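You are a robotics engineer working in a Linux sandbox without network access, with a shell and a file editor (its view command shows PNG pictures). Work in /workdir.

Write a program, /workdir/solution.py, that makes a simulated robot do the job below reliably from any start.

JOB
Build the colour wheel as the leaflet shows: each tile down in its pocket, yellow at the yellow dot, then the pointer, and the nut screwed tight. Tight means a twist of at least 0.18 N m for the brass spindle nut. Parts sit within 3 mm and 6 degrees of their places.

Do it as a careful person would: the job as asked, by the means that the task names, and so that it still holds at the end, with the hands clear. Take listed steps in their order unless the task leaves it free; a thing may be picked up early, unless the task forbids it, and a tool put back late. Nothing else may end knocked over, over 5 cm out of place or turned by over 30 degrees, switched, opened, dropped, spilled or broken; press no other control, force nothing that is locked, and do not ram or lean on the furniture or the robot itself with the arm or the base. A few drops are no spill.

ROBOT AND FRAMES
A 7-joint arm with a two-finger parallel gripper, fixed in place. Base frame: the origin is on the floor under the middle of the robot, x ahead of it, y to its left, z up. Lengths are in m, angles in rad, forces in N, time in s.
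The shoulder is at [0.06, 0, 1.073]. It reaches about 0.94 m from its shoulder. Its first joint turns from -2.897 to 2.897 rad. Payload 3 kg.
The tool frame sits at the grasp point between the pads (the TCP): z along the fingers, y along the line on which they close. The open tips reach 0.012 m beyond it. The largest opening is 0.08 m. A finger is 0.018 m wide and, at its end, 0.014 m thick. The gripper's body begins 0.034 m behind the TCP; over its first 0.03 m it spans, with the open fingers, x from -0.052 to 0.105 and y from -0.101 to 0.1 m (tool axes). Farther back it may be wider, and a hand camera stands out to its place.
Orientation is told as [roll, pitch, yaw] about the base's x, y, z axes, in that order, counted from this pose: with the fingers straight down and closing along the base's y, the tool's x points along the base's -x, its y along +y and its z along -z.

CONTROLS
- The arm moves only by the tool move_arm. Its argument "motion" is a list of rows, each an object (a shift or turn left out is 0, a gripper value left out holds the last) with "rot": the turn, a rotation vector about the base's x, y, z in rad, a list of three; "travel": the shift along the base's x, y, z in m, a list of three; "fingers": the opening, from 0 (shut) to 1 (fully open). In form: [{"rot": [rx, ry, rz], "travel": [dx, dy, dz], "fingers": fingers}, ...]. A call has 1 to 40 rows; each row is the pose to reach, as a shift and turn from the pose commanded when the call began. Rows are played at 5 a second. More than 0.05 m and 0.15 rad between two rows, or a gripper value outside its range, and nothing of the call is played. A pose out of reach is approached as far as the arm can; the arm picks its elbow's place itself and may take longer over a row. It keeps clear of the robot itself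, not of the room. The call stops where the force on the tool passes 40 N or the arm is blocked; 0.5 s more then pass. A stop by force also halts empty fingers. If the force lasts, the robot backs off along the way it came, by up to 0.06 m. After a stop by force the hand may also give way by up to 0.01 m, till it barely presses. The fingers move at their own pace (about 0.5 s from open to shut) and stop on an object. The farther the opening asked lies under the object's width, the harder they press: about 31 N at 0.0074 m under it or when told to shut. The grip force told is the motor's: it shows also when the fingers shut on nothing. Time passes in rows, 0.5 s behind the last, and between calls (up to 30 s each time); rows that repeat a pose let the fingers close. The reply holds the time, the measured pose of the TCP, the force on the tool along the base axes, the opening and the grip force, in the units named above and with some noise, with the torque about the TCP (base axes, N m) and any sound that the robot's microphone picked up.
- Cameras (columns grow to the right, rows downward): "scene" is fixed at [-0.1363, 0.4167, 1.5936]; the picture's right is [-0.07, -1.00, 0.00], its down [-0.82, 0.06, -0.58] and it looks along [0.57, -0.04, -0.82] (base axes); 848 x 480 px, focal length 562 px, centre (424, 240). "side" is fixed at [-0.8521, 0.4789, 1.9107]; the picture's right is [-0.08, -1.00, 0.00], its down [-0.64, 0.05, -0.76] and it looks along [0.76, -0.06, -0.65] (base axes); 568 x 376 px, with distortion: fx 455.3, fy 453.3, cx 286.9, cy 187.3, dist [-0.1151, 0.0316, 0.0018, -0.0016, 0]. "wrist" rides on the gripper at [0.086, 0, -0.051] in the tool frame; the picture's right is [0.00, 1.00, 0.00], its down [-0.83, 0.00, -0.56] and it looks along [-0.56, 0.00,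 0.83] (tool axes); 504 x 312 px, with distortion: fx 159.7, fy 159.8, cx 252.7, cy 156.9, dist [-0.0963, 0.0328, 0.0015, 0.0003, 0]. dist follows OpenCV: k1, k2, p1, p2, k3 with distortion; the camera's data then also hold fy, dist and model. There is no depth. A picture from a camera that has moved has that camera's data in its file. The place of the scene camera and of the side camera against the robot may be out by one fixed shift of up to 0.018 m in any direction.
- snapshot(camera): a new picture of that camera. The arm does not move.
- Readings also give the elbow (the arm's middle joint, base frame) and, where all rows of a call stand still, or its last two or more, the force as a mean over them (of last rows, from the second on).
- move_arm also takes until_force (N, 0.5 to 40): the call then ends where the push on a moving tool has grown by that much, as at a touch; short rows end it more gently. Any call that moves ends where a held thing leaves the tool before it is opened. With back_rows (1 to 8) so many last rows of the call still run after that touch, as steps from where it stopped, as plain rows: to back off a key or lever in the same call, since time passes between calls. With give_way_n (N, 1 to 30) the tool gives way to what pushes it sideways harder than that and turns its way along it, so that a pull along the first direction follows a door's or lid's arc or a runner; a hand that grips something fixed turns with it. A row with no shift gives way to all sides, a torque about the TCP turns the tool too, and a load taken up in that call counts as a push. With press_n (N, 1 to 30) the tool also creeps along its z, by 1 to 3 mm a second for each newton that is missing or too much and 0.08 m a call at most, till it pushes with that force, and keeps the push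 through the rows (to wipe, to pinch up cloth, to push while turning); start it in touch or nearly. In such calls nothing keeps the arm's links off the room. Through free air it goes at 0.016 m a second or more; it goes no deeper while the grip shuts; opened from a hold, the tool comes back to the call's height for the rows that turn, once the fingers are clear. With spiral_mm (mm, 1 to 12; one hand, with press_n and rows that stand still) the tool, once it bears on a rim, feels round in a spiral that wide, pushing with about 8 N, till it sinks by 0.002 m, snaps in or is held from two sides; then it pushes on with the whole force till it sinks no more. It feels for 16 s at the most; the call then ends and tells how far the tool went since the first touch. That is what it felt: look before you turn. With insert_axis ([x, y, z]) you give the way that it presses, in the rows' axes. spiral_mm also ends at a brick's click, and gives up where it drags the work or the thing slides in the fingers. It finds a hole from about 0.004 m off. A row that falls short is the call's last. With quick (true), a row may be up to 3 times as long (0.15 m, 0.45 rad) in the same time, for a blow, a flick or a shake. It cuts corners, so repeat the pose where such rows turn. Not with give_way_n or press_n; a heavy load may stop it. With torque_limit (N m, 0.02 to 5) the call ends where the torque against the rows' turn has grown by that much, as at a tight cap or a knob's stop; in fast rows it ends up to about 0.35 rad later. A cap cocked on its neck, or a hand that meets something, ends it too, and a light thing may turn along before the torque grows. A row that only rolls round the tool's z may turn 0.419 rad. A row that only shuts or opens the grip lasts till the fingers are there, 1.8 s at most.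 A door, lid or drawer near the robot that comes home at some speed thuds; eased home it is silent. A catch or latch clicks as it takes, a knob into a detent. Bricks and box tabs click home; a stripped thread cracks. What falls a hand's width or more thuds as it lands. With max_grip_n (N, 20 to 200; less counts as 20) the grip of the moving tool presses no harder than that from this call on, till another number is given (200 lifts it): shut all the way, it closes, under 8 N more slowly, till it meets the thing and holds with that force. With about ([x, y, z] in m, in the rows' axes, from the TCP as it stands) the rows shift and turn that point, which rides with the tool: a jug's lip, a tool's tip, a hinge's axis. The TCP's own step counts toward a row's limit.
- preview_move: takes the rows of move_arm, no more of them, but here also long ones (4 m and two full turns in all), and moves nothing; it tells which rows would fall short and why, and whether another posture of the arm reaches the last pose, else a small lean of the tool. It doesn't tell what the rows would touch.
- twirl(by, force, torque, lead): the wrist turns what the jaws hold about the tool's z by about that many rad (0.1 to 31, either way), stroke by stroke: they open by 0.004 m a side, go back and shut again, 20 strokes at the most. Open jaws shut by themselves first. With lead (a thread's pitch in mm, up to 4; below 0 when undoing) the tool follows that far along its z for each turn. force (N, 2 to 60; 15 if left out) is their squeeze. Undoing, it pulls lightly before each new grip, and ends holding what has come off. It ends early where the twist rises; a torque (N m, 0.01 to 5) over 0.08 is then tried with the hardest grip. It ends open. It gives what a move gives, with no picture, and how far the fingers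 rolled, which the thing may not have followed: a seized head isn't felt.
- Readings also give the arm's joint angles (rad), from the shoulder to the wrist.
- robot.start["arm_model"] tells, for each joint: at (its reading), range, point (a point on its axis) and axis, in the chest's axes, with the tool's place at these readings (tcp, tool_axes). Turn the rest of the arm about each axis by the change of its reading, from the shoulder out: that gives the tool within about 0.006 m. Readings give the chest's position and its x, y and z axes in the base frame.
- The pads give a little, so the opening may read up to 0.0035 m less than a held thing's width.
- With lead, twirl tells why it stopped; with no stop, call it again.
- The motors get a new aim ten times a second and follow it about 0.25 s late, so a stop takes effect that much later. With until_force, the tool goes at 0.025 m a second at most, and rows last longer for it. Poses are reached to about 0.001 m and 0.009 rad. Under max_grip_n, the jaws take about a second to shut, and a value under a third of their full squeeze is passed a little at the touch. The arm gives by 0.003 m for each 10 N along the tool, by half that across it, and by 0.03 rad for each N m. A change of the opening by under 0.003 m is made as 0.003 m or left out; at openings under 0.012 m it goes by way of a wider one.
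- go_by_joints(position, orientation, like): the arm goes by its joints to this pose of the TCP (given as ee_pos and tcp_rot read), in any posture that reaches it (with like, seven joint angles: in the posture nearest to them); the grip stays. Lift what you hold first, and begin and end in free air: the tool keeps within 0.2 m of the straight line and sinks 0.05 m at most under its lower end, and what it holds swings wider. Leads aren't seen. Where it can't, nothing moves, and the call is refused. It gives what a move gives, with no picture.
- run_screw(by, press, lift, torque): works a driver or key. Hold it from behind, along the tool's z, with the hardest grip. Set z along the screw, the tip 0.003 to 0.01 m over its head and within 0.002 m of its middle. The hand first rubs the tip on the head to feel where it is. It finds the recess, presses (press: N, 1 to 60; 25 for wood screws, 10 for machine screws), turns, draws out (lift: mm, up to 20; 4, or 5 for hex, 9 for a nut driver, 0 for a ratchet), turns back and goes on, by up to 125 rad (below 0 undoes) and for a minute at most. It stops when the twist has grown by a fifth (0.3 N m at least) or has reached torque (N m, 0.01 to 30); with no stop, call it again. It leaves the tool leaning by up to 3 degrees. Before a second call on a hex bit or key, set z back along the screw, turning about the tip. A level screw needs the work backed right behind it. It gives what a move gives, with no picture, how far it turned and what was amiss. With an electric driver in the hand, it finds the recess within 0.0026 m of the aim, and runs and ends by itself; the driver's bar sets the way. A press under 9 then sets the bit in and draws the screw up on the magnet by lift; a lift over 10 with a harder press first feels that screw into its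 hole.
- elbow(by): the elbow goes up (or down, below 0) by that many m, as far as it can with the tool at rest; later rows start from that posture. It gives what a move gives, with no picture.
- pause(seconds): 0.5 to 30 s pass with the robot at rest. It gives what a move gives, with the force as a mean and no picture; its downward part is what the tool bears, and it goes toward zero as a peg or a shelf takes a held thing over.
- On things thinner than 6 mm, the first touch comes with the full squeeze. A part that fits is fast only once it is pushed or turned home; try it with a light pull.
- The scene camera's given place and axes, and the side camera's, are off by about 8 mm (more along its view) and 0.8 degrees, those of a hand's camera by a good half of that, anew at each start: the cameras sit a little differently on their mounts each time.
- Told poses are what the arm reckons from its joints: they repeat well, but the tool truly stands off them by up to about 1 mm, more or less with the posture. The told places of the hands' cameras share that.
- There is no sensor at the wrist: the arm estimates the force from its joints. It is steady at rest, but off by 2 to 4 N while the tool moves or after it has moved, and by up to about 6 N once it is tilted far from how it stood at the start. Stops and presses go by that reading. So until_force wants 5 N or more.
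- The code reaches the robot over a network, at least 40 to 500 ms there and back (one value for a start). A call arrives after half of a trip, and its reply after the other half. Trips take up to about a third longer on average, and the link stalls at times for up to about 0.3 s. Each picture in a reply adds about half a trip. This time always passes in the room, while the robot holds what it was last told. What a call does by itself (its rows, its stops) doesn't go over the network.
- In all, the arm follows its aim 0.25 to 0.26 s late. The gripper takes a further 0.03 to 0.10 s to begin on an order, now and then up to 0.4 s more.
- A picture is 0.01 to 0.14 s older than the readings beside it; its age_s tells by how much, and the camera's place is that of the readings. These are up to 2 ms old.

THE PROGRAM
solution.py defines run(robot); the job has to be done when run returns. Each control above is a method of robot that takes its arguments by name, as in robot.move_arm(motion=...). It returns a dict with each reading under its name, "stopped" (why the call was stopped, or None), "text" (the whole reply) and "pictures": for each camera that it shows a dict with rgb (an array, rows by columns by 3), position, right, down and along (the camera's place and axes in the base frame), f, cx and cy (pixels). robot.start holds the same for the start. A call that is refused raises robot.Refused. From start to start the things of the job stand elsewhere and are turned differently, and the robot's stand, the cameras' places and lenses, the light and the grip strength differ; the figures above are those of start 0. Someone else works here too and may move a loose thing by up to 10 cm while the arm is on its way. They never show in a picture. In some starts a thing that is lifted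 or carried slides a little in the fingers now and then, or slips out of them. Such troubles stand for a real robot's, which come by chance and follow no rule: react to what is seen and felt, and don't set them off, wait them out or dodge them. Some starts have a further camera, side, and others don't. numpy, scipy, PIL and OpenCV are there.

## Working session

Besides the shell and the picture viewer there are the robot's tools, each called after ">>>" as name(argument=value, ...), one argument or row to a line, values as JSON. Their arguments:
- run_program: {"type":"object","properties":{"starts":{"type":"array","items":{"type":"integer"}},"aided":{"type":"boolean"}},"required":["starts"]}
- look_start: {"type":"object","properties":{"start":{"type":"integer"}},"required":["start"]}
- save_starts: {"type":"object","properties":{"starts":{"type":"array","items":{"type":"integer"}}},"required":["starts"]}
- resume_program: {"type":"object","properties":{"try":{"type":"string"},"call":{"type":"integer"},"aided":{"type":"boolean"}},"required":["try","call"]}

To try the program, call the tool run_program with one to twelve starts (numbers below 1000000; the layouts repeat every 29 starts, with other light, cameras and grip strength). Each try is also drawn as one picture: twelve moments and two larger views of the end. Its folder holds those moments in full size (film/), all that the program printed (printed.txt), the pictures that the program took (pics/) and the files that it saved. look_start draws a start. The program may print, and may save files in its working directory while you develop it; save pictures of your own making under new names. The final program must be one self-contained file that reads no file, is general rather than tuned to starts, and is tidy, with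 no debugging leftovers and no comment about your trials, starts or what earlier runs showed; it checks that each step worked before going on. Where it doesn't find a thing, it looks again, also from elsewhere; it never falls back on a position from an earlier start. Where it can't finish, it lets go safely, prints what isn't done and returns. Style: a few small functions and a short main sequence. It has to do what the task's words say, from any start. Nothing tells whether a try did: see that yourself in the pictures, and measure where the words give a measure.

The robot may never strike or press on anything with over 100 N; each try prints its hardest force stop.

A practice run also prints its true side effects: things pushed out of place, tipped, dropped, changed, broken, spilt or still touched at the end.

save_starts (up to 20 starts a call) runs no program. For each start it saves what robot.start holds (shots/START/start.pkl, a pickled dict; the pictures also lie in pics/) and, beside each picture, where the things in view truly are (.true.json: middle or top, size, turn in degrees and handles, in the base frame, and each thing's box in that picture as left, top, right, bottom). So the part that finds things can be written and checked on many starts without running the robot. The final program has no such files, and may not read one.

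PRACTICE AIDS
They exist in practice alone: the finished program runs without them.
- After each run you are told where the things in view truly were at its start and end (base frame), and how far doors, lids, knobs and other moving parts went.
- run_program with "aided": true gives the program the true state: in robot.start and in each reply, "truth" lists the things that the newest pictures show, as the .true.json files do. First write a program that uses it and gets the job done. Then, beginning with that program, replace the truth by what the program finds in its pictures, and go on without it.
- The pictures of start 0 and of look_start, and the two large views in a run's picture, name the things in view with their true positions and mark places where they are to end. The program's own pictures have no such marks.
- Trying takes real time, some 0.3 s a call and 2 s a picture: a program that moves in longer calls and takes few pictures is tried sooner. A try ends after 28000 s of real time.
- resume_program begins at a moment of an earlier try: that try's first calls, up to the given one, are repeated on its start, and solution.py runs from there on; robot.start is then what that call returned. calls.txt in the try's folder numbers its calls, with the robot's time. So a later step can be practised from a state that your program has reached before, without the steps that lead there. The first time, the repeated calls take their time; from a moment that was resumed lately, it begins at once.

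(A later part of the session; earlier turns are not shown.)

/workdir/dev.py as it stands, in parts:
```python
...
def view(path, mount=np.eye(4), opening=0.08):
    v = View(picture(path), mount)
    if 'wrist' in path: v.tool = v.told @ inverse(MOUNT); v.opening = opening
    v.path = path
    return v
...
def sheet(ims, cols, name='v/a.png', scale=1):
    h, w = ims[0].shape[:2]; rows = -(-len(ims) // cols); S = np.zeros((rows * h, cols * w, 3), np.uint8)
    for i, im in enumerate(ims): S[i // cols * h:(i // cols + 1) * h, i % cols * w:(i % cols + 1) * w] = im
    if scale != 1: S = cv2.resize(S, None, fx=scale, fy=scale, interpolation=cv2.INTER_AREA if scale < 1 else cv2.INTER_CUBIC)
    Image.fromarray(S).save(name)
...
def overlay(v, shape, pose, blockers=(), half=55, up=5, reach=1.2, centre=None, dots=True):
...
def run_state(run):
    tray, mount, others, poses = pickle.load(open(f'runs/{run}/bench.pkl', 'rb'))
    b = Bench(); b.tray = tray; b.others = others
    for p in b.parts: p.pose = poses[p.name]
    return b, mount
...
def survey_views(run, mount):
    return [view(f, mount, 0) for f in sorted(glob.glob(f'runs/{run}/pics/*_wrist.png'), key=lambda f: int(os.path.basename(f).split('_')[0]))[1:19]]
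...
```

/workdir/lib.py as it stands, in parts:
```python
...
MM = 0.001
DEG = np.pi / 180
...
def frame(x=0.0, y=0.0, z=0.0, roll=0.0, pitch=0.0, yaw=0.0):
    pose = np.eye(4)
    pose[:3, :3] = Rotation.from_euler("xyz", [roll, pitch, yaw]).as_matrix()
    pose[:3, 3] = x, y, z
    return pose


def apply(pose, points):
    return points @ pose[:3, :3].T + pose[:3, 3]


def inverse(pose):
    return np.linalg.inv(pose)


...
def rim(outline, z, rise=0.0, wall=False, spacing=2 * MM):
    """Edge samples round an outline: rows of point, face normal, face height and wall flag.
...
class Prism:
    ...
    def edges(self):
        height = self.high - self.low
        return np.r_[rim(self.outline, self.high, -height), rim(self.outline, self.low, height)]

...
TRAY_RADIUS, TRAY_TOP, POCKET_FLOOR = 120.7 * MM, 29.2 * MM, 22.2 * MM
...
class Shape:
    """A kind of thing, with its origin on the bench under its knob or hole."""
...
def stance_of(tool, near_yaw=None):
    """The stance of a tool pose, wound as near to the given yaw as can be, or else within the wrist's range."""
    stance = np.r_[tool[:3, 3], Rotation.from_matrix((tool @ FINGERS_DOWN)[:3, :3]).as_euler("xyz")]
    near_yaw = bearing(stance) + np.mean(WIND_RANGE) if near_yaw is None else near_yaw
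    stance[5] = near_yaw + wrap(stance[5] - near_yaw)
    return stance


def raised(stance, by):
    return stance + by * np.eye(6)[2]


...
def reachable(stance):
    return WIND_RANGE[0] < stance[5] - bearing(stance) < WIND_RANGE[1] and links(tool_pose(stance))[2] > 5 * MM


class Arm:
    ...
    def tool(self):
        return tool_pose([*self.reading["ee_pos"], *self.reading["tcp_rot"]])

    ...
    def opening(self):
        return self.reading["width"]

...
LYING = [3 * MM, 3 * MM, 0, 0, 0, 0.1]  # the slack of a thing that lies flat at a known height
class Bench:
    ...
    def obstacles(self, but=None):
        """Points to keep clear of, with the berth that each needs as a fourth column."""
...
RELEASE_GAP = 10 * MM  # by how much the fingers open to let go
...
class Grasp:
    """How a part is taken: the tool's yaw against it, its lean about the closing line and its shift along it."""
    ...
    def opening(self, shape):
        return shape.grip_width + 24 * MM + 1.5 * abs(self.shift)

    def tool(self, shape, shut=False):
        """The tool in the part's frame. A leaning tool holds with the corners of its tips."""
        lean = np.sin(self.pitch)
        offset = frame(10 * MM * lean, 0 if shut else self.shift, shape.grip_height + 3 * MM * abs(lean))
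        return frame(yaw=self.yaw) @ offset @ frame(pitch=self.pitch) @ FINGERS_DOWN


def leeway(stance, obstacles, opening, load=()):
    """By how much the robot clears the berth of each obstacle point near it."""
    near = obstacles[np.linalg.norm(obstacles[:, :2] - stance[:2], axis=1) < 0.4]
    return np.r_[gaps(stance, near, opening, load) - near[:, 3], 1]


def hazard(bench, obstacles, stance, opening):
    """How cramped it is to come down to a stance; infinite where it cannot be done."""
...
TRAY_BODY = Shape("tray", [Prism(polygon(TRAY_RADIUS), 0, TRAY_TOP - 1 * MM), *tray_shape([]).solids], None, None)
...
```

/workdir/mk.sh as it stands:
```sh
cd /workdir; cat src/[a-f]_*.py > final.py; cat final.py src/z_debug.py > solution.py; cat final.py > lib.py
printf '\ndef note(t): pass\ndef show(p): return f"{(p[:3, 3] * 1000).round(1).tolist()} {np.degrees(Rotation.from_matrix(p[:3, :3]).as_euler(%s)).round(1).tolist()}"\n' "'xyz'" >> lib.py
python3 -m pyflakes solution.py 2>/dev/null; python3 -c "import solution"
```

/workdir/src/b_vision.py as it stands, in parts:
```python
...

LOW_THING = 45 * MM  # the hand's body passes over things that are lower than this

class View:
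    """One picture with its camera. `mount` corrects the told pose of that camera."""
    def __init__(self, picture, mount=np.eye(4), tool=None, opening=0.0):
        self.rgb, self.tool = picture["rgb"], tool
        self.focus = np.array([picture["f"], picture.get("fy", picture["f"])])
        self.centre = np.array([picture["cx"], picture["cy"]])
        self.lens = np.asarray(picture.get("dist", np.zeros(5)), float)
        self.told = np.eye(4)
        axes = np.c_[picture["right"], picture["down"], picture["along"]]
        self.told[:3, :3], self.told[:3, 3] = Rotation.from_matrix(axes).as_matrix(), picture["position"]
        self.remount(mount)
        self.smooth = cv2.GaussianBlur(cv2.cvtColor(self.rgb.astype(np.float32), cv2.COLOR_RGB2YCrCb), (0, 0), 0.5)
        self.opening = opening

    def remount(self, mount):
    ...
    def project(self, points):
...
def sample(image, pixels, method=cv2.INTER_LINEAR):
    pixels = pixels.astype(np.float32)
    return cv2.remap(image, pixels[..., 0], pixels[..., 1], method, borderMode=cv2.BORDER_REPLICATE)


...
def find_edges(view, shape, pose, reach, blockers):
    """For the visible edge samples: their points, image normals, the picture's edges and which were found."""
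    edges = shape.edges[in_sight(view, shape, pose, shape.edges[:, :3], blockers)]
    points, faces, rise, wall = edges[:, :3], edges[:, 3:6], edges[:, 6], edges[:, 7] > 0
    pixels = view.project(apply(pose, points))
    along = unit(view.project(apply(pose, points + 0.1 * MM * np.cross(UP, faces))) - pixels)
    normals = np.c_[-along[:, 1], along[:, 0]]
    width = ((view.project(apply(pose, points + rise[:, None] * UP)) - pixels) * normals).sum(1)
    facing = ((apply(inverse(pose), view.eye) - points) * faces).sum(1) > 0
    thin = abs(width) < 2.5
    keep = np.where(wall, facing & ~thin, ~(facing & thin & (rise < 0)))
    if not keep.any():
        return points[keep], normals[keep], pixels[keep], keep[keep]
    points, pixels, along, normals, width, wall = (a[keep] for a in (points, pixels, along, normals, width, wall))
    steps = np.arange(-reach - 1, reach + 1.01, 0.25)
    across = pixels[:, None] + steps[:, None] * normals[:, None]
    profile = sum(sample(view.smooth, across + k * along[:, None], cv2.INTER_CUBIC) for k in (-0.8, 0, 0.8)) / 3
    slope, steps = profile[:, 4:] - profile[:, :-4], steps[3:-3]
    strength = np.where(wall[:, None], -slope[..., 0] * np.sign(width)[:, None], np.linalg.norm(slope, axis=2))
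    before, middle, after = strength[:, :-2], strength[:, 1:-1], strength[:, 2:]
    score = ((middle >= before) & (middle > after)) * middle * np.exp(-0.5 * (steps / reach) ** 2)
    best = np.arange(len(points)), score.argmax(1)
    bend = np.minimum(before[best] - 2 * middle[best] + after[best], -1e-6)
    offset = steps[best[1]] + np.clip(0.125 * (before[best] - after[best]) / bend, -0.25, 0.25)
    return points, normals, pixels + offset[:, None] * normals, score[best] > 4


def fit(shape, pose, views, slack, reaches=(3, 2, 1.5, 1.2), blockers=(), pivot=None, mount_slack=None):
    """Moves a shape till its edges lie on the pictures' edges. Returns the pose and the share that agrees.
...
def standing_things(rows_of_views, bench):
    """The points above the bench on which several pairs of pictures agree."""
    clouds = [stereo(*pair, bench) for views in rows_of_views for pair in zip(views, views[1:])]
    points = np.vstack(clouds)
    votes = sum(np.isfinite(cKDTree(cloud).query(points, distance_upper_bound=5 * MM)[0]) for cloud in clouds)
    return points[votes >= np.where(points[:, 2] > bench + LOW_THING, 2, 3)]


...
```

View /workdir/v/a.png

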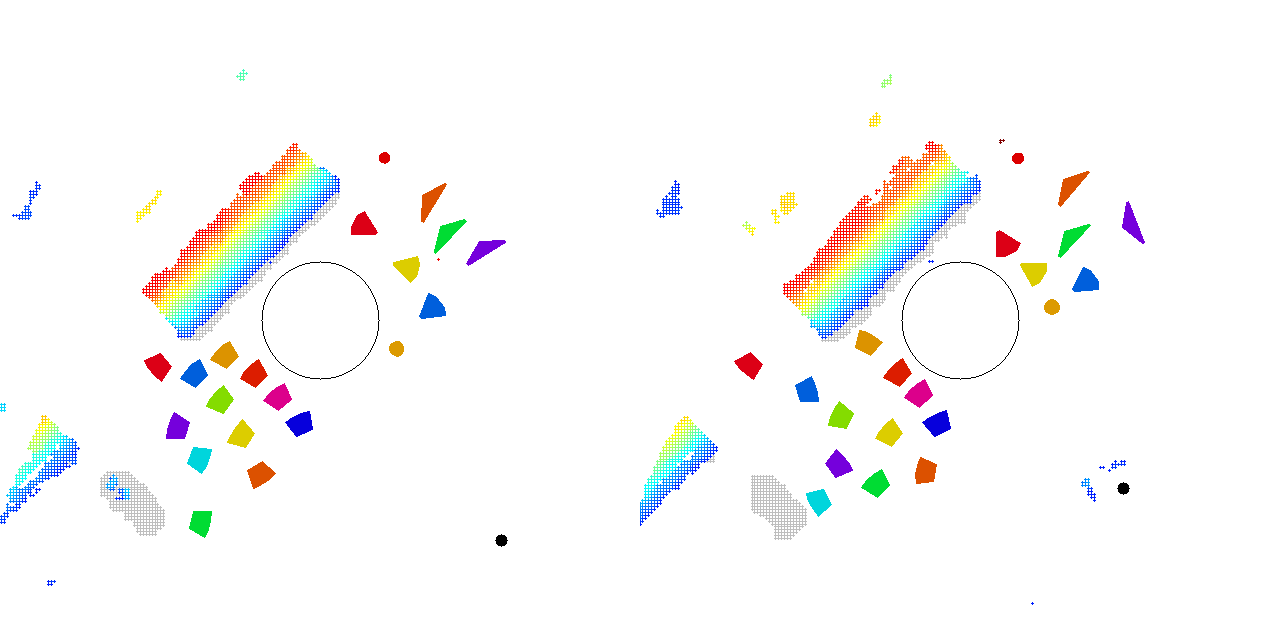

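```bash
cd /workdir; cat >> dev.py <<'E'
def records(run):
    b,m=run_state(run); out=[]
    for d in pickle.load(open(f'runs/{run}/data.pkl','rb')):
        t=d['told']; v=View(dict(rgb=d['rgb'],f=d['focus'][0],fy=d['focus'][1],cx=d['centre'][0],cy=d['centre'][1],dist=d['lens'],right=t[:3,0],down=t[:3,1],along=t[:3,2],position=t[:3,3]),m,d['tool'],d['opening'])
        d['view']=v; d['p']=[p for p in b.parts if p.name==d['part']][0]; out.append(d)
    return b,m,out
def six(p): return np.r_[p[:3,3]*1000,np.degrees(Rotation.from_matrix(p[:3,:3]).as_euler('xyz'))]
E
cat > t28.py <<'E'
from dev import *
b,m,R=records(sys.argv[1]); np.set_printoptions(precision=1,suppress=True,floatmode='fixed',linewidth=200)
for i,d in enumerate(R):
    if d['tag']!='shut': continue
    grip=d['grip']; sh=d['p'].shape; line=f"{d['part'][:12]:12s}"
    for e in R[i-2:i+6]:
        if e['part']!=d['part'] or e['tag'] in('after',): break
        v=e['view']; tool=d['tool'] if e['tag'] in('hover','down') else e['tool']
        if e['tag'] in ('in','home','rim'): continue
        q,ag=fit(sh,tool@grip,[v],[2*MM,2*MM,2*MM,0.001,0.001,0.08],(5,3,2,1.5,1.2),[(TRAY_BODY,b.tray)],tool)
        s=six(inverse(tool)@q@inverse(grip)); line+=f" {e['tag'][:2]} {s[0]:4.1f} {s[1]:4.1f} {s[2]:4.1f} {s[5]:4.1f} {ag*100:3.0f}|"
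    print(line)
E
python3 t28.py 011_start22; python3 t28.py 011_start17
```

```text
blue kite ti ho -0.3 -0.2  0.5 -0.1  98| do -0.8 -0.0  0.8 -0.3  83| sh -0.4  0.1  0.7 -0.7  85| li -1.3 -0.1  0.8 -0.3  74| ov -1.0  0.1  1.1 -0.2  63|
yellow kite  ho  0.3  0.0 -0.4 -0.2  94| do -0.1  0.0  0.2 -0.3  85| sh -0.1  0.4 -0.1  0.5  79| li -1.0  1.2 -0.2  0.6  69| ov -1.0  0.7  0.4  0.2  50|
red kite til ho -0.7 -0.7  1.1 -0.0  94| do -0.5 -0.8  0.5 -0.3  90| sh -0.8 -0.3  0.8 -0.3  74| li -1.2  0.0  1.1 -0.0  59| ov -1.8  0.6  1.3 -0.1  60|
green triang ho -0.6 -0.1  1.1 -0.0  93| do -0.7 -0.0  0.5 -0.1  86| sh -0.2  0.6  0.1  0.1  90| li -1.8  0.7  1.4  0.1  62| ov -1.0 -1.7 -0.2  0.2  63|
violet trian ho -0.9 -0.1  1.2  0.1  93| do  0.0 -0.0  0.0  0.0   0| sh  0.0 -0.0  0.0  0.0   0| li -0.8  0.4 -0.3 -1.2  16| ov  0.4  0.0 -0.4 -1.4  13|
orange trian ho  0.2 -0.8 -0.3  0.0  93| do -0.2 -0.5  0.4  0.2  86| sh  0.2  0.4 -0.2  0.3  83| li -1.6  0.3  0.8 -0.0  67| ov -0.7  0.2  0.5 -0.1  82|
orange ring  ho -0.0  0.1 -0.1  0.3  93| do -0.8  0.3  0.9  0.7  83| sh -0.9 -0.1  0.6 -0.1  77| li  0.1  0.2 -1.9 -0.4  51| ov -1.0  0.3  0.4 -0.6  58|
yellow ring  ho  0.5 -0.4 -0.7 -0.0  80| do -0.2 -0.3  0.3 -0.2  78| sh -0.2  0.6 -0.1  0.4  82| li -0.4  1.3 -0.9  0.4  55| ov -0.6  0.7  0.4  0.6  73|
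green ring t ho -0.2 -0.6  0.3 -0.1  95| do -0.4 -0.4  0.3 -0.5  77| sh -0.4  0.6  0.1  0.9  64| li -1.3  1.1  0.7  0.6  56| ov -1.7  0.4  0.4  0.8  60|
violet ring  ho -0.5 -0.2  0.8 -0.1  87| do -1.0 -0.0  1.1 -0.3  81| sh -1.1  0.5  1.0 -0.1  66| li -1.9 -0.3  1.3  0.4  56| ov -1.4  0.6  1.8  5.0  55|
blue ring ti ho -0.8  0.3  1.3  0.2  94| do -0.8  0.4  0.8 -0.2  86| sh -0.4  0.1  0.3 -0.4  78| li -1.7 -0.0  1.1  0.4  59| ov -0.5  0.1  1.0  0.9  74|
red ring til ho -0.6 -0.4 -0.3  1.0  11| do -0.2  0.3 -0.0  0.3   8| sh  0.3  0.1  0.4  0.9  70| li -0.8  0.8  0.6  1.3  74| ov -1.5  0.5  0.3  1.6  57|
indigo ring  ho -0.4  0.2  0.5 -0.2  86| do -0.6  0.2  0.1 -0.1  71| sh -0.3 -0.6 -0.6 -0.7  69| li -0.5 -0.7 -0.2 -1.0  68| ov -1.1  0.4  0.6 -0.4  48|
magenta ring ho  0.4 -0.1 -0.5  0.3  92| do  0.1 -0.2  0.2  0.5  85| sh  0.2 -0.7 -0.4 -0.6  68| li  1.2  0.0 -0.6 -0.7  80| ov -1.1  0.4  0.8 -0.5  55|
blue kite ti ho -1.9 -0.6  2.4 -0.4  89| do  0.0  0.3  0.0 -0.4  94| sh -0.0  0.6 -0.3 -0.0  98| li  0.1  0.2  3.3 -0.9  86| ov  0.2  0.9  2.9 -0.7  89|
yellow kite  ho -0.2 -0.1 -0.0 -0.1  99| do -0.3 -0.0 -0.2 -0.2  88| sh -0.3  0.5 -0.5  0.5  89| li -0.5  0.6 -0.2  1.1  64| ov -0.7  0.6 -0.4  0.6  70|
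red kite til ho -2.6  1.3  2.5 -0.2  69| do -0.5  0.5 -0.3 -0.2  67| sh -0.2 -0.1 -0.5  0.4  53| li -0.8  0.1 -0.4 -0.1  87| ov -0.9 -0.4 -0.4  0.0  78|
violet trian ho -0.2 -0.3  0.3  0.0  96| do -0.4 -0.2 -0.2  0.0  92| sh -0.6  0.9 -0.2  0.2  99| li -0.4  1.1 -0.3 -0.1  94| ov -0.3  0.4 -0.2 -0.2  87|
green triang ho -0.1  0.8  1.0 -0.0  97| do  0.2 -0.5 -1.0  8.1  43| sh -0.1 -0.7 -1.1  6.8  42| li  1.5  1.9 -0.0 -6.9  52|
orange trian ho  0.0 -0.5 -0.3 -0.0  99| do  0.6  2.7 -0.6 -0.3  64| sh -0.2  3.5  0.1 -0.2  66| ho  0.2 -0.6  0.1  1.2  97| do  0.1  2.4 -0.1  0.6  64| sh  0.5  2.2 -1.1 -0.8  77| li -0.0  2.5 -0.7  1.1  70| ov  0.9  1.8 -1.1 -0.1  65|
orange trian ho -0.4  0.1  0.6  0.0  99| do  1.2  0.5 -0.6 -0.0  58| sh  1.2  1.3 -1.1 -0.5  80| li -0.3  3.0 -0.2  1.3  68| ov  1.1  1.3 -0.7  0.3  63|
green triang ho -1.8  1.0 -1.2 -0.3  33| do -0.5  1.9  2.4  0.1  29| sh -0.5  0.4 -0.4 -0.3  84| li -1.3  0.4  0.2 -0.4  76| ov -1.3  0.3  1.2 -4.9  83|
orange ring  ho  0.1 -0.5 -0.1  0.1  97| do -0.0 -0.2 -0.3  0.4  91| sh  0.1  0.6 -0.6  0.5  98| li  0.6  0.3  2.6  2.3  90| ov  1.3  0.1  0.7  2.3  61|
yellow ring  ho -0.2 -0.4 -0.0  0.1  86| do -0.1 -0.1  0.1 -0.0  83| sh -0.1  1.0 -0.1 -0.3  88| li -0.3  0.5 -0.1 -0.7  73| ov  0.4  0.6  0.6 -0.3  74|
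green ring t ho -0.7  0.2  0.5  0.1  91| do -0.2  0.6  0.0 -0.1  82| sh -0.2  0.3 -0.3 -0.9  81| li -0.4  0.7  0.1 -0.1  60| ov  0.7  0.4 -0.6 -0.4  94|
violet ring  ho  0.0  0.1  0.0  0.2  95| do  0.5  0.5 -0.7  0.2  92| sh  0.3  0.4 -0.7  0.1  95| li  0.4  0.0 -0.6 -0.1  98| ov -0.8  0.3  0.3  0.4  61|
blue ring ti ho -1.2 -0.3 -1.4  0.9  15| do  0.0 -0.4 -0.4  2.4  11| sh  0.0  1.1 -0.4  0.8  85| li -0.4  1.0 -0.1  0.3  56| ov -0.1  0.1  0.1 -2.5  62|
red ring til ho -1.0  1.0  1.4 -0.0  95| do  0.2  0.8  0.1 -0.2  88| sh -0.2  0.8  0.1 -0.1  90| li -0.3  1.1  0.1  0.0  78| ov -0.5  0.9  0.6  4.0  94|
indigo ring  ho -0.5 -0.1  0.5 -0.2  84| do  0.1  0.4 -0.3 -0.4  79| sh -0.2  0.8 -0.2  0.3  89| li -0.8 -0.1 -0.3  1.4  61| ov -0.4  0.1 -0.4  0.3  87|
magenta ring ho -0.0  0.2  0.1 -0.0  85| do -0.5  0.8  0.1 -1.9  74| sh -0.9  0.4  0.1 -1.3  73| li -0.2  0.7 -1.0 -1.1  65| ov  0.5 -0.1 -0.5 -0.4  65|
```

```bash
cd /workdir; rm -f v/a.png; cat > t29.py <<'E'
from dev import *
b,m,R=records(sys.argv[1]); ims=[]
for name in sys.argv[2].split(','):
  for i,d in enumerate(R):
    if d['tag']=='shut' and d['part'].startswith(name):
        for e in (R[i],R[i+1],R[i+2]):
            v=e['view']; rgb=v.rgb; v.rgb=(255*(rgb/255)**0.6).astype(np.uint8)
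            ims.append(overlay(v,d['p'].shape,e['tool']@d['grip'],half=52,up=4,centre=(252,170))); v.rgb=rgb
        break
sheet(ims,3)
E
python3 t29.py 011_start22 "yellow kite,green tri,green ring"
```

```text
(no output)
```

View /workdir/v/a.png

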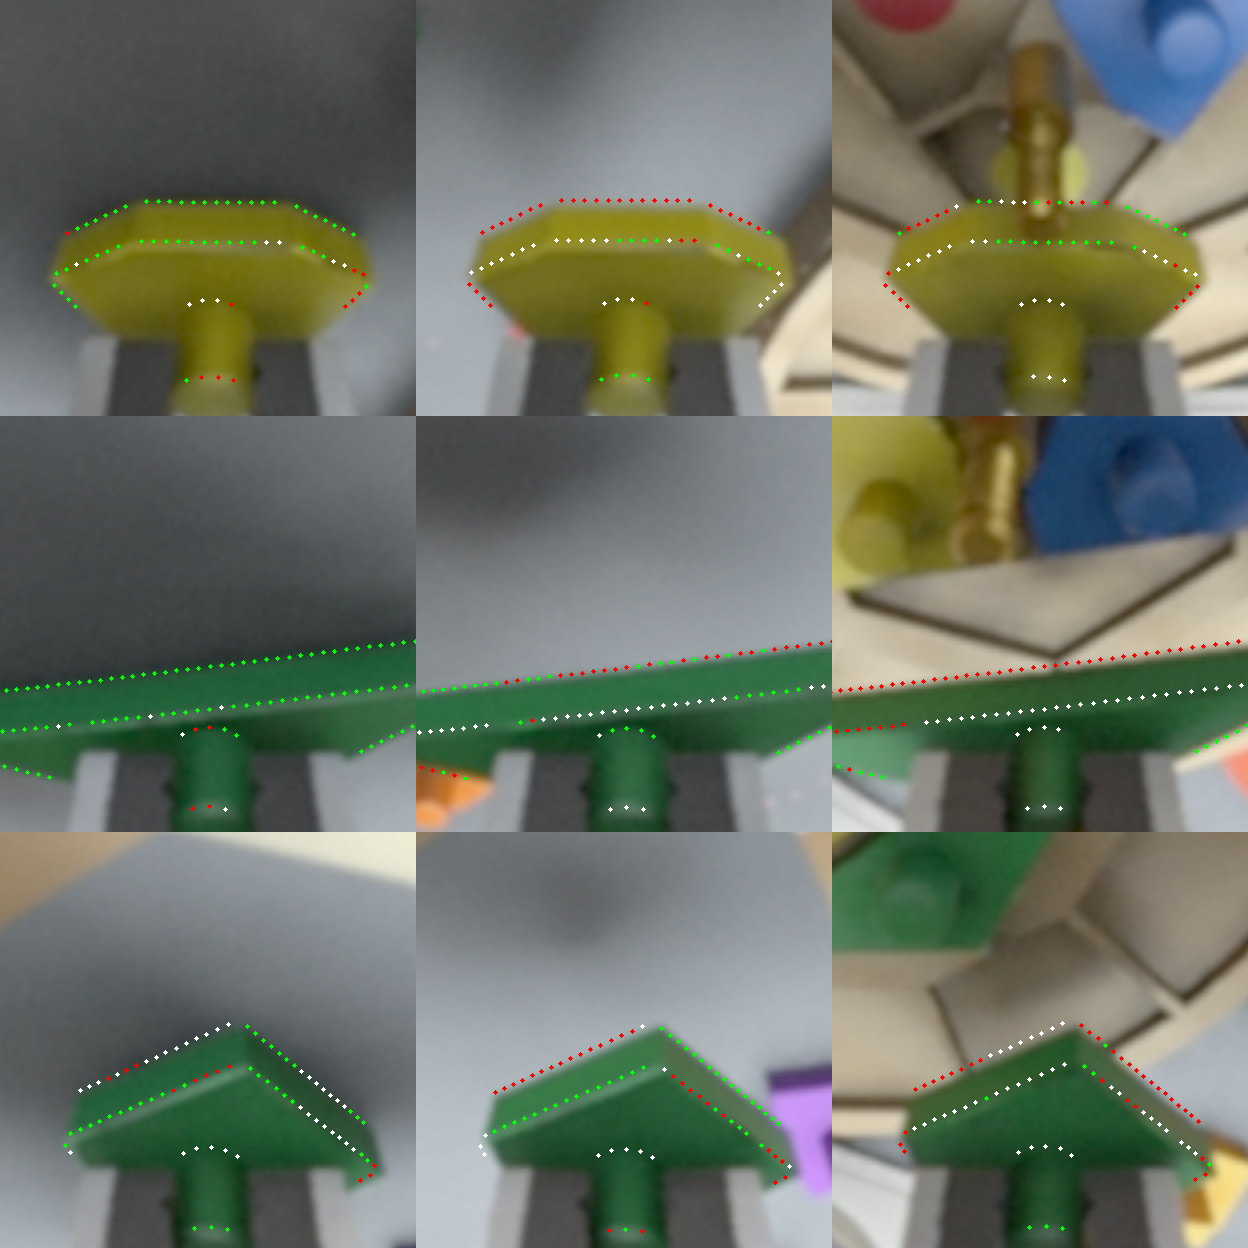

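```bash
cd /workdir; cat > t30.py <<'E'
from dev import *
np.set_printoptions(precision=2,suppress=True,floatmode='fixed',linewidth=200)
def setg(v,g):
    lin=(v.rgb.astype(np.float32)/255)**g
    ref=cv2.GaussianBlur(lin.mean(2),(0,0),25)[...,None]+0.01
    v.smooth=cv2.GaussianBlur(cv2.cvtColor(lin*255/g*ref**(1/g-1),cv2.COLOR_RGB2YCrCb),(0,0),0.5)
for run in sys.argv[1:]:
  b,m,R=records(run)
  for g in (1,1.6,2.2,2.8):
    out=[]
    for i,d in enumerate(R):
        if d['tag']!='shut' or i+2>=len(R) or R[i+2]['tag']!='over' or d['opening']<0.005 or abs(d['aim'][4])>0.1: continue
        sh=d['p'].shape; body=sh.solids[0]; s2=Shape('x',sh.solids,rim(body.outline,body.low,0.0103),None); row=[]
        for e in R[i:i+3]:
            v=e['view']; setg(v,g); pose=e['tool']@d['grip']
            pts,n,ed,f=find_edges(v,s2,pose,2.5,[(TRAY_BODY,b.tray)])
            row.append(np.median((((v.project(apply(pose,pts))-ed)*n).sum(1))[f]))
        out.append(row)
    out=np.array(out); print(run,g,'median',np.median(out,0),'lift-shut',np.median(out[:,1]-out[:,0]).round(2),'over-lift mad',np.median(abs(out[:,2]-out[:,1])).round(2), 'std', out.std(0))
E
python3 t30.py 011_start22 011_start17
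```

```text
011_start22 1 median [0.36 0.78 0.55] lift-shut 0.38 over-lift mad 0.63 std [0.39 0.58 0.40]
011_start22 1.6 median [0.31 0.48 0.31] lift-shut 0.21 over-lift mad 0.49 std [0.42 0.49 0.41]
011_start22 2.2 median [ nan 0.25 0.11] lift-shut nan over-lift mad 0.35 std [ nan 0.44 0.43]
011_start22 2.8 median [ nan 0.10 0.04] lift-shut nan over-lift mad 0.33 std [ nan 0.39 0.42]
011_start17 1 median [0.56 0.42 0.05] lift-shut -0.06 over-lift mad 0.24 std [0.70 1.08 0.90]
011_start17 1.6 median [0.43 0.31 0.16] lift-shut -0.06 over-lift mad 0.31 std [0.73 1.02 0.92]
011_start17 2.2 median [0.38 0.23 0.11] lift-shut -0.19 over-lift mad 0.26 std [0.81 0.92 0.89]
011_start17 2.8 median [ nan 0.14 0.11] lift-shut nan over-lift mad 0.31 std [ nan 0.82 0.82]
numpy/_core/fromnumeric.py:3860: RuntimeWarning: Mean of empty slice.
  return _methods._mean(a, axis=axis, dtype=dtype,
numpy/_core/_methods.py:144: RuntimeWarning: invalid value encountered in scalar divide
  ret = ret.dtype.type(ret / rcount)
```

```bash
cd /workdir; python3 - <<'E'
def sub(f,a,b):
    s=open(f).read(); assert a in s,(f,a); open(f,'w').write(s.replace(a,b,1))
sub('src/b_vision.py','''        self.opening = opening
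''','''        self.light = cv2.GaussianBlur((self.rgb.astype(np.float32) / 255) ** GAMMA, (0, 0), 0.5)
        self.opening = opening
''')
sub('src/b_vision.py','LOW_THING = 45','GAMMA = 2.2  # edges are located in linear light, where blur does not shift them\nLOW_THING = 45')
sub('src/b_vision.py','sample(view.smooth, across','sample(view.light, across')
sub('src/b_vision.py','''    slope, steps = profile[:, 4:] - profile[:, :-4], steps[3:-3]
    strength = np.where(wall[:, None], -slope[..., 0] * np.sign(width)[:, None], np.linalg.norm(slope, axis=2))
''','''    gain = 255 / GAMMA * (abs(profile.mean(1, keepdims=True)) + 0.005) ** (1 / GAMMA - 1)
    slope, steps = gain * (profile[:, 4:] - profile[:, :-4]), steps[3:-3]
    strength = np.where(wall[:, None], -slope.mean(2) * np.sign(width)[:, None], np.sqrt((slope ** 2).mean(2)))
''')
E
sh mk.sh; cat > t31.py <<'E'
from dev import *
np.set_printoptions(precision=2,suppress=True,floatmode='fixed',linewidth=200)
import collections
for run in sys.argv[1:]:
  b,m,R=records(run); acc=collections.defaultdict(list)
  for i,d in enumerate(R):
    if d['tag']!='shut' or d['opening']<0.005 or abs(d['aim'][4])>0.1: continue
    sh=d['p'].shape; body,knob=sh.solids
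    pose,ag=fit(sh,d['pose'],[R[i-2]['view']],LYING)
    if ag<0.75: continue
    for e in R[i-2:i]:
        v=e['view']
        for name,ed in (('top',rim(body.outline,body.high,-0.0103)),('low',rim(body.outline,body.low,0.0103)),('ktop',rim(knob.outline,knob.high,-0.016)),('klow',rim(knob.outline,knob.low,0.016))):
            eye=apply(inverse(pose),v.eye); facing=((eye-ed[:,:3])*ed[:,3:6]).sum(1)>0
            for fa in (0,1):
                s2=Shape('x',sh.solids,ed[facing==fa],None)
                if len(s2.edges)<2: continue
                pts,n,eg,f=find_edges(v,s2,pose,1.5,())
                if f.sum()<3: continue
                nn=s2.edges[cKDTree(s2.edges[:,:3]).query(pts)[1],3:6]
                px=v.project(apply(pose,pts)); rate=((v.project(apply(pose,pts+nn*MM))-px)*n).sum(1)
                r=(((eg-px)*n).sum(1)/rate)[f]
                acc[e['tag'],name,fa,sh.kind[0]+str(sh.flats) if name[0]!='k' else sh.flats].append(np.median(r))
  for k in sorted(acc,key=str): print(k,f"{np.median(acc[k]):.2f}±{np.std(acc[k]):.2f}({len(acc[k])})",end='; ')
  print('\n')
E
python3 t31.py 011_start22 011_start17;  python3 t28.py 011_start22
```

```text
('down', 'klow', 1, 0) -0.04±0.14(4); ('down', 'klow', 1, 4) -1.04±0.19(2); ('down', 'ktop', 0, 0) 0.21±0.17(10); ('down', 'ktop', 0, 4) -0.17±0.14(2); ('down', 'ktop', 1, 0) 0.58±0.35(10); ('down', 'ktop', 1, 4) -0.09±0.25(2); ('down', 'low', 1, 'k0') -0.14±0.42(2); ('down', 'low', 1, 'r0') -0.09±0.32(6); ('down', 'low', 1, 'r4') -0.04±0.17(2); ('down', 'low', 1, 't0') -0.62±0.08(2); ('down', 'top', 0, 'k0') 0.09±0.08(2); ('down', 'top', 0, 'r0') 0.21±0.28(6); ('down', 'top', 0, 'r4') 0.09±0.18(2); ('down', 'top', 0, 't0') 0.56±0.22(2); ('down', 'top', 1, 'k0') -0.04±0.14(2); ('down', 'top', 1, 'r0') 0.03±0.09(6);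 ('down', 'top', 1, 'r4') 0.08±0.08(2); ('down', 'top', 1, 't0') -0.03±0.11(2); ('hover', 'klow', 1, 0) 0.17±0.15(10); ('hover', 'klow', 1, 4) -0.63±0.16(2); ('hover', 'ktop', 0, 0) 0.28±0.22(9); ('hover', 'ktop', 0, 4) 0.16±0.17(2); ('hover', 'ktop', 1, 0) -0.55±0.19(10); ('hover', 'ktop', 1, 4) -0.23±0.14(2); ('hover', 'low', 1, 'k0') 0.20±0.13(2); ('hover', 'low', 1, 'r0') 0.13±0.15(6); ('hover', 'low', 1, 'r4') 0.07±0.02(2); ('hover', 'low', 1, 't0') 0.27±0.04(2); ('hover', 'top', 0, 'k0') -0.10±0.05(2); ('hover', 'top', 0, 'r0') -0.04±0.11(6); ('hover', 'top', 0, 'r4') -0.13±0.09(2); ('hover', 'top', 0, 't0') 0.06±0.05(2); ('hover', 'top', 1, 'k0') -0.42±0.07(2); ('hover', 'top', 1, 'r0') -0.14±0.22(6); ('hover', 'top', 1, 'r4') -0.11±0.04(2); ('hover', 'top', 1, 't0') -0.37±0.16(2); 

('down', 'klow', 1, 0) -0.40±0.23(5); ('down', 'ktop', 0, 0) 0.47±0.35(10); ('down', 'ktop', 1, 0) 0.34±0.36(9); ('down', 'low', 1, 'k0') -0.54±0.01(2); ('down', 'low', 1, 'r0') -0.05±0.30(6); ('down', 'low', 1, 't0') -0.53±0.14(2); ('down', 'top', 0, 'k0') 0.61±0.10(2); ('down', 'top', 0, 'r0') 0.41±0.25(6); ('down', 'top', 0, 't0') 0.76±0.54(2); ('down', 'top', 1, 'k0') -0.32±0.07(2); ('down', 'top', 1, 'r0') 0.16±0.27(6); ('down', 'top', 1, 't0') -0.56±0.18(2); ('hover', 'klow', 1, 0) 0.21±0.15(10); ('hover', 'ktop', 0, 0) 0.07±0.35(10); ('hover', 'ktop', 1, 0) -0.69±0.30(10); ('hover', 'low', 1, 'k0') 0.22±0.10(2); ('hover', 'low', 1, 'r0') 0.12±0.18(6); ('hover', 'low', 1, 't0') 0.03±0.11(2); ('hover', 'top', 0, 'k0') 0.03±0.14(2); ('hover', 'top', 0, 'r0') -0.05±0.16(6); ('hover', 'top', 0, 't0') -0.05±0.04(2); ('hover', 'top', 1, 'k0') -0.41±0.00(1); ('hover', 'top', 1, 'r0') -0.28±0.15(6); ('hover', 'top', 1, 't0') -0.25±0.27(2); 

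blue kite ti ho -0.4 -0.2  1.2  0.0  75| do -0.1 -0.1  0.1 -0.1  54| sh  0.3  0.2 -0.1 -0.8  53| li  0.0 -0.2 -0.3 -0.1  77| ov  0.0  0.0 -0.1 -0.1  59|
yellow kite  ho -0.5  0.0  0.9 -0.2  88| do -0.4  0.1  0.2  0.1  84| sh -0.3  0.5 -0.2  1.0  65| li  0.0  0.8 -0.8  0.7  61| ov  0.2  0.5 -0.6  1.0  50|
red kite til ho -0.0 -0.8  0.2 -0.2  85| do  0.2 -0.5 -0.3 -0.3  68| sh  0.4 -0.2 -0.3 -0.3  53| li  0.8 -0.2 -0.5 -0.3  61| ov -0.2  0.7 -0.1 -0.4  52|
green triang ho  0.6 -0.3 -0.9  0.1  88| do -0.2 -0.0 -0.2 -0.4  46| sh  0.0  0.9 -0.5 -0.3  55| li  0.3  0.3 -0.4  0.2  67| ov -0.4  0.5  0.1  0.2  55|
violet trian ho  0.3 -0.1 -0.5  0.1  94| do  0.0 -0.0  0.0  0.0   0| sh  0.0 -0.0  0.0  0.0   0| li -0.5 -0.0 -0.8 -1.5  19| ov  0.4  0.0 -0.2 -0.9  20|
orange trian ho  0.5 -0.8 -0.3 -0.0  83| do -0.4 -0.3  0.1  0.0  71| sh -0.4  0.4 -0.1  0.1  70| li  0.1  0.2 -0.6 -0.1  63| ov  0.0  0.6 -0.1 -0.3  85|
orange ring  ho  0.1  0.2 -0.2  0.2  93| do  0.3  0.1 -0.3  0.8  70| sh -0.2 -0.2 -0.3 -0.2  52| li -0.7  0.0 -0.2 -0.4  63| ov  0.1  0.5 -0.8 -0.1  56|
yellow ring  ho  0.2 -0.2 -0.1 -0.4  86| do -0.2 -0.2 -0.1 -0.4  75| sh -0.3  0.7 -0.3  0.5  76| li  0.0  1.1 -0.5  0.2  73| ov  0.1  0.7 -0.2 -0.1  81|
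green ring t ho  0.6 -0.8 -1.0 -0.4  88| do  0.6 -0.3 -0.6 -0.2  52| sh  0.4  0.5 -0.7  1.0  44| li -0.1  1.0 -0.2  0.4  65| ov -0.3  0.3 -0.7  0.8  54|
violet ring  ho  0.2 -0.1  0.0  0.0  84| do  0.4  0.1 -0.2 -0.0  76| sh -0.5  0.1  0.6 -0.3  59| li -0.5 -0.3  0.1  0.4  58| ov  0.1  0.7  0.5  4.9  54|
blue ring ti ho -0.8  0.5  0.9  0.8  87| do -0.3  0.5  0.1  0.8  73| sh  0.5  0.4 -0.6 -0.1  64| li -0.3  0.1 -0.1  0.3  58| ov  0.3  0.2  0.2  0.0  77|
red ring til ho -0.4 -0.4 -0.7  0.9  14| do  0.5  0.0 -0.0 -0.9   8| sh  1.4  0.4 -0.6  1.2  60| li  0.6  0.7 -0.7  1.2  72| ov  0.0  0.4 -0.7  1.3  51|
indigo ring  ho -0.3  0.1  0.2  0.1  94| do  0.0  0.2 -0.4  0.1  83| sh  0.1 -0.6 -0.6 -0.8  88| li  0.0 -1.0 -0.6 -0.9  77| ov  0.1  0.5 -0.6 -1.0  49|
magenta ring ho -0.1 -0.1  0.6  0.1  89| do  0.3  0.1  0.1  0.2  78| sh  0.5 -0.7 -0.4 -0.7  89| li  0.9 -0.3 -0.5 -0.5  91| ov  0.2  0.4 -0.3 -0.8  52|
```

```bash
cd /workdir; cat > t32.py <<'E'
from dev import *
b,m=run_state('011_start17')
for p in b.parts:
    if p.step<2 or p.name.startswith(('orange','yellow')): p.seated=True; p.pose=b.tray@p.seat
for name in ('green ring','magenta ring','lime','amber','teal'):
    p=[q for q in b.parts if q.name.startswith(name)][0]; obs=b.obstacles(p); print(name)
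    row=[]
    for yaw in np.arange(0,360,10 if not p.shape.flats else 90):
        g=Grasp(yaw*DEG); s=stance_of(b.tray@p.seat@g.tool(p.shape,True)); s0=stance_of(p.pose@g.tool(p.shape))
        near=obs[np.linalg.norm(obs[:,:2]-s[:2],axis=1)<0.4]
        L=np.array([leeway(raised(s,by),obs,p.shape.grip_width+RELEASE_GAP) for by in (0,0.03,0.06)]); k=np.unravel_index(L.argmin(),L.shape)
        row.append(f"{yaw}:{'R' if reachable(s) else '-'}{L.min()*1000:.0f}@{(near[k[1],2]-b.height)*1000:.0f}/{hazard(b,obs,s0,g.opening(p.shape)):.1f}")
    print(' '.join(row))
E
python3 t32.py
```

```text
green ring
0:R-6@240/2.1 10:R-6@240/2.1 20:R-6@240/2.0 30:R-6@240/inf 40:R-6@240/inf 50:R-6@240/inf 60:R-6@240/inf 70:R-6@240/inf 80:R-6@240/inf 90:R-6@240/inf 100:R-6@240/2.2 110:R-6@150/2.2 120:R-6@108/2.1 130:R-6@84/1.9 140:--6@84/1.5 150:--6@108/1.0 160:--6@240/0.8 170:--6@240/0.7 180:--6@240/0.8 190:--6@240/0.8 200:--6@240/0.8 210:R-6@240/0.8 220:R-6@96/0.8 230:R-6@96/1.1 240:R-6@240/1.6 250:R-6@240/1.9 260:R-6@240/2.1 270:R-6@240/2.2 280:R-6@240/2.2 290:R-6@240/2.2 300:R-6@108/2.1 310:R-6@84/1.9 320:R-6@84/1.5 330:R-6@108/1.3 340:R-6@240/1.5 350:R-6@240/1.9
magenta ring
0:-9@81/3.6 90:R-2@81/inf 180:R15@29/inf 270:R-2@81/inf
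lime
0:R-6@216/inf 90:R-6@216/inf 180:--6@216/inf 270:R-6@216/inf
amber
0:R6@34/inf 90:R-2@81/inf 180:R4@90/inf 270:--2@81/inf
teal
0:R9@81/0.9 90:R-6@84/inf 180:R-2@96/0.9 270:R-6@84/0.3
```

```bash
cd /workdir; cat > t33.py <<'E'
from dev import *
from scipy.ndimage import label
for run in sys.argv[1:]:
    b,m=run_state(run); vs=survey_views(run,m)
    pts=standing_things([vs[:7],vs[7:14]],b.height); pickle.dump(pts,open(f'runs/{run}/pts.pkl','wb'))
    off=np.linalg.norm(pts[:,:2]-b.tray[:2,3],axis=1); pts=pts[off>np.where(pts[:,2]<b.height+LOW_THING,TRAY_RADIUS+25*MM,TRAY_RADIUS)]
    o=np.r_[pts[:,:2].min(0),b.height]; idx=((pts-o)/0.006).round().astype(int); c=np.zeros(idx.max(0)+1); np.add.at(c,tuple(idx.T),1)
    lab,n=label(c>=2,np.ones((3,3,3))); sizes=np.bincount(lab.ravel())[1:]
    T=inverse(b.tray@frame(yaw=0))
    print(run,len(pts),n)
    for k in np.argsort(-sizes)[:14]:
        v=o+0.006*np.argwhere(lab==k+1); l=apply(T,v)
        print('  ',sizes[k],int(c[lab==k+1].sum()),(l.min(0)*1000).round().astype(int),(l.max(0)*1000).round().astype(int))
E
python3 t33.py 011_start17 011_start22
```

```text
011_start17 258997 57
   8897 227196 [ 125 -249   18] [311 230 270]
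   959 9247 [147 527  24] [262 748 210]
   705 8290 [-74 490  18] [ 96 583  42]
   358 2221 [-31 613  18] [ 41 757  42]
   137 1069 [355 561  42] [414 590 126]
   112 684 [ 20 515  48] [ 79 553  96]
   100 665 [431 552  30] [503 590  66]
   65 438 [566 204  48] [609 289  60]
   61 526 [ -21 -350   18] [  30 -316   30]
   45 389 [ -76 -325   18] [ -50 -295   30]
   45 956 [ 285 -122  258] [307 -71 264]
   44 509 [400  43 186] [417 119 204]
   42 365 [-66 159  18] [-32 184  30]
   39 345 [-40 362  18] [-10 388  30]
011_start22 248430 51
   7917 216741 [ 120 -231   18] [315 240 264]
   1145 11734 [150 528  24] [256 770 198]
   586 7469 [-75 490  18] [ 95 579  36]
   185 1619 [353 554  30] [413 605 108]
   102 1593 [396  57 174] [434 125 210]
   88 706 [557 210  48] [608 286  60]
   69 443 [-457   40   18] [-406   87   84]
   63 524 [-24 626  18] [ 40 677  30]
   56 350 [-448  -40   18] [-414   19   54]
   42 357 [-58 155  18] [-28 180  30]
   41 739 [ 400 -176  180] [ 417 -151  204]
   40 290 [-130 -155   18] [ -92 -125   24]
   39 233 [498 482  24] [523 520  60]
   34 255 [ -49 -193   18] [ -20 -168   24]
```

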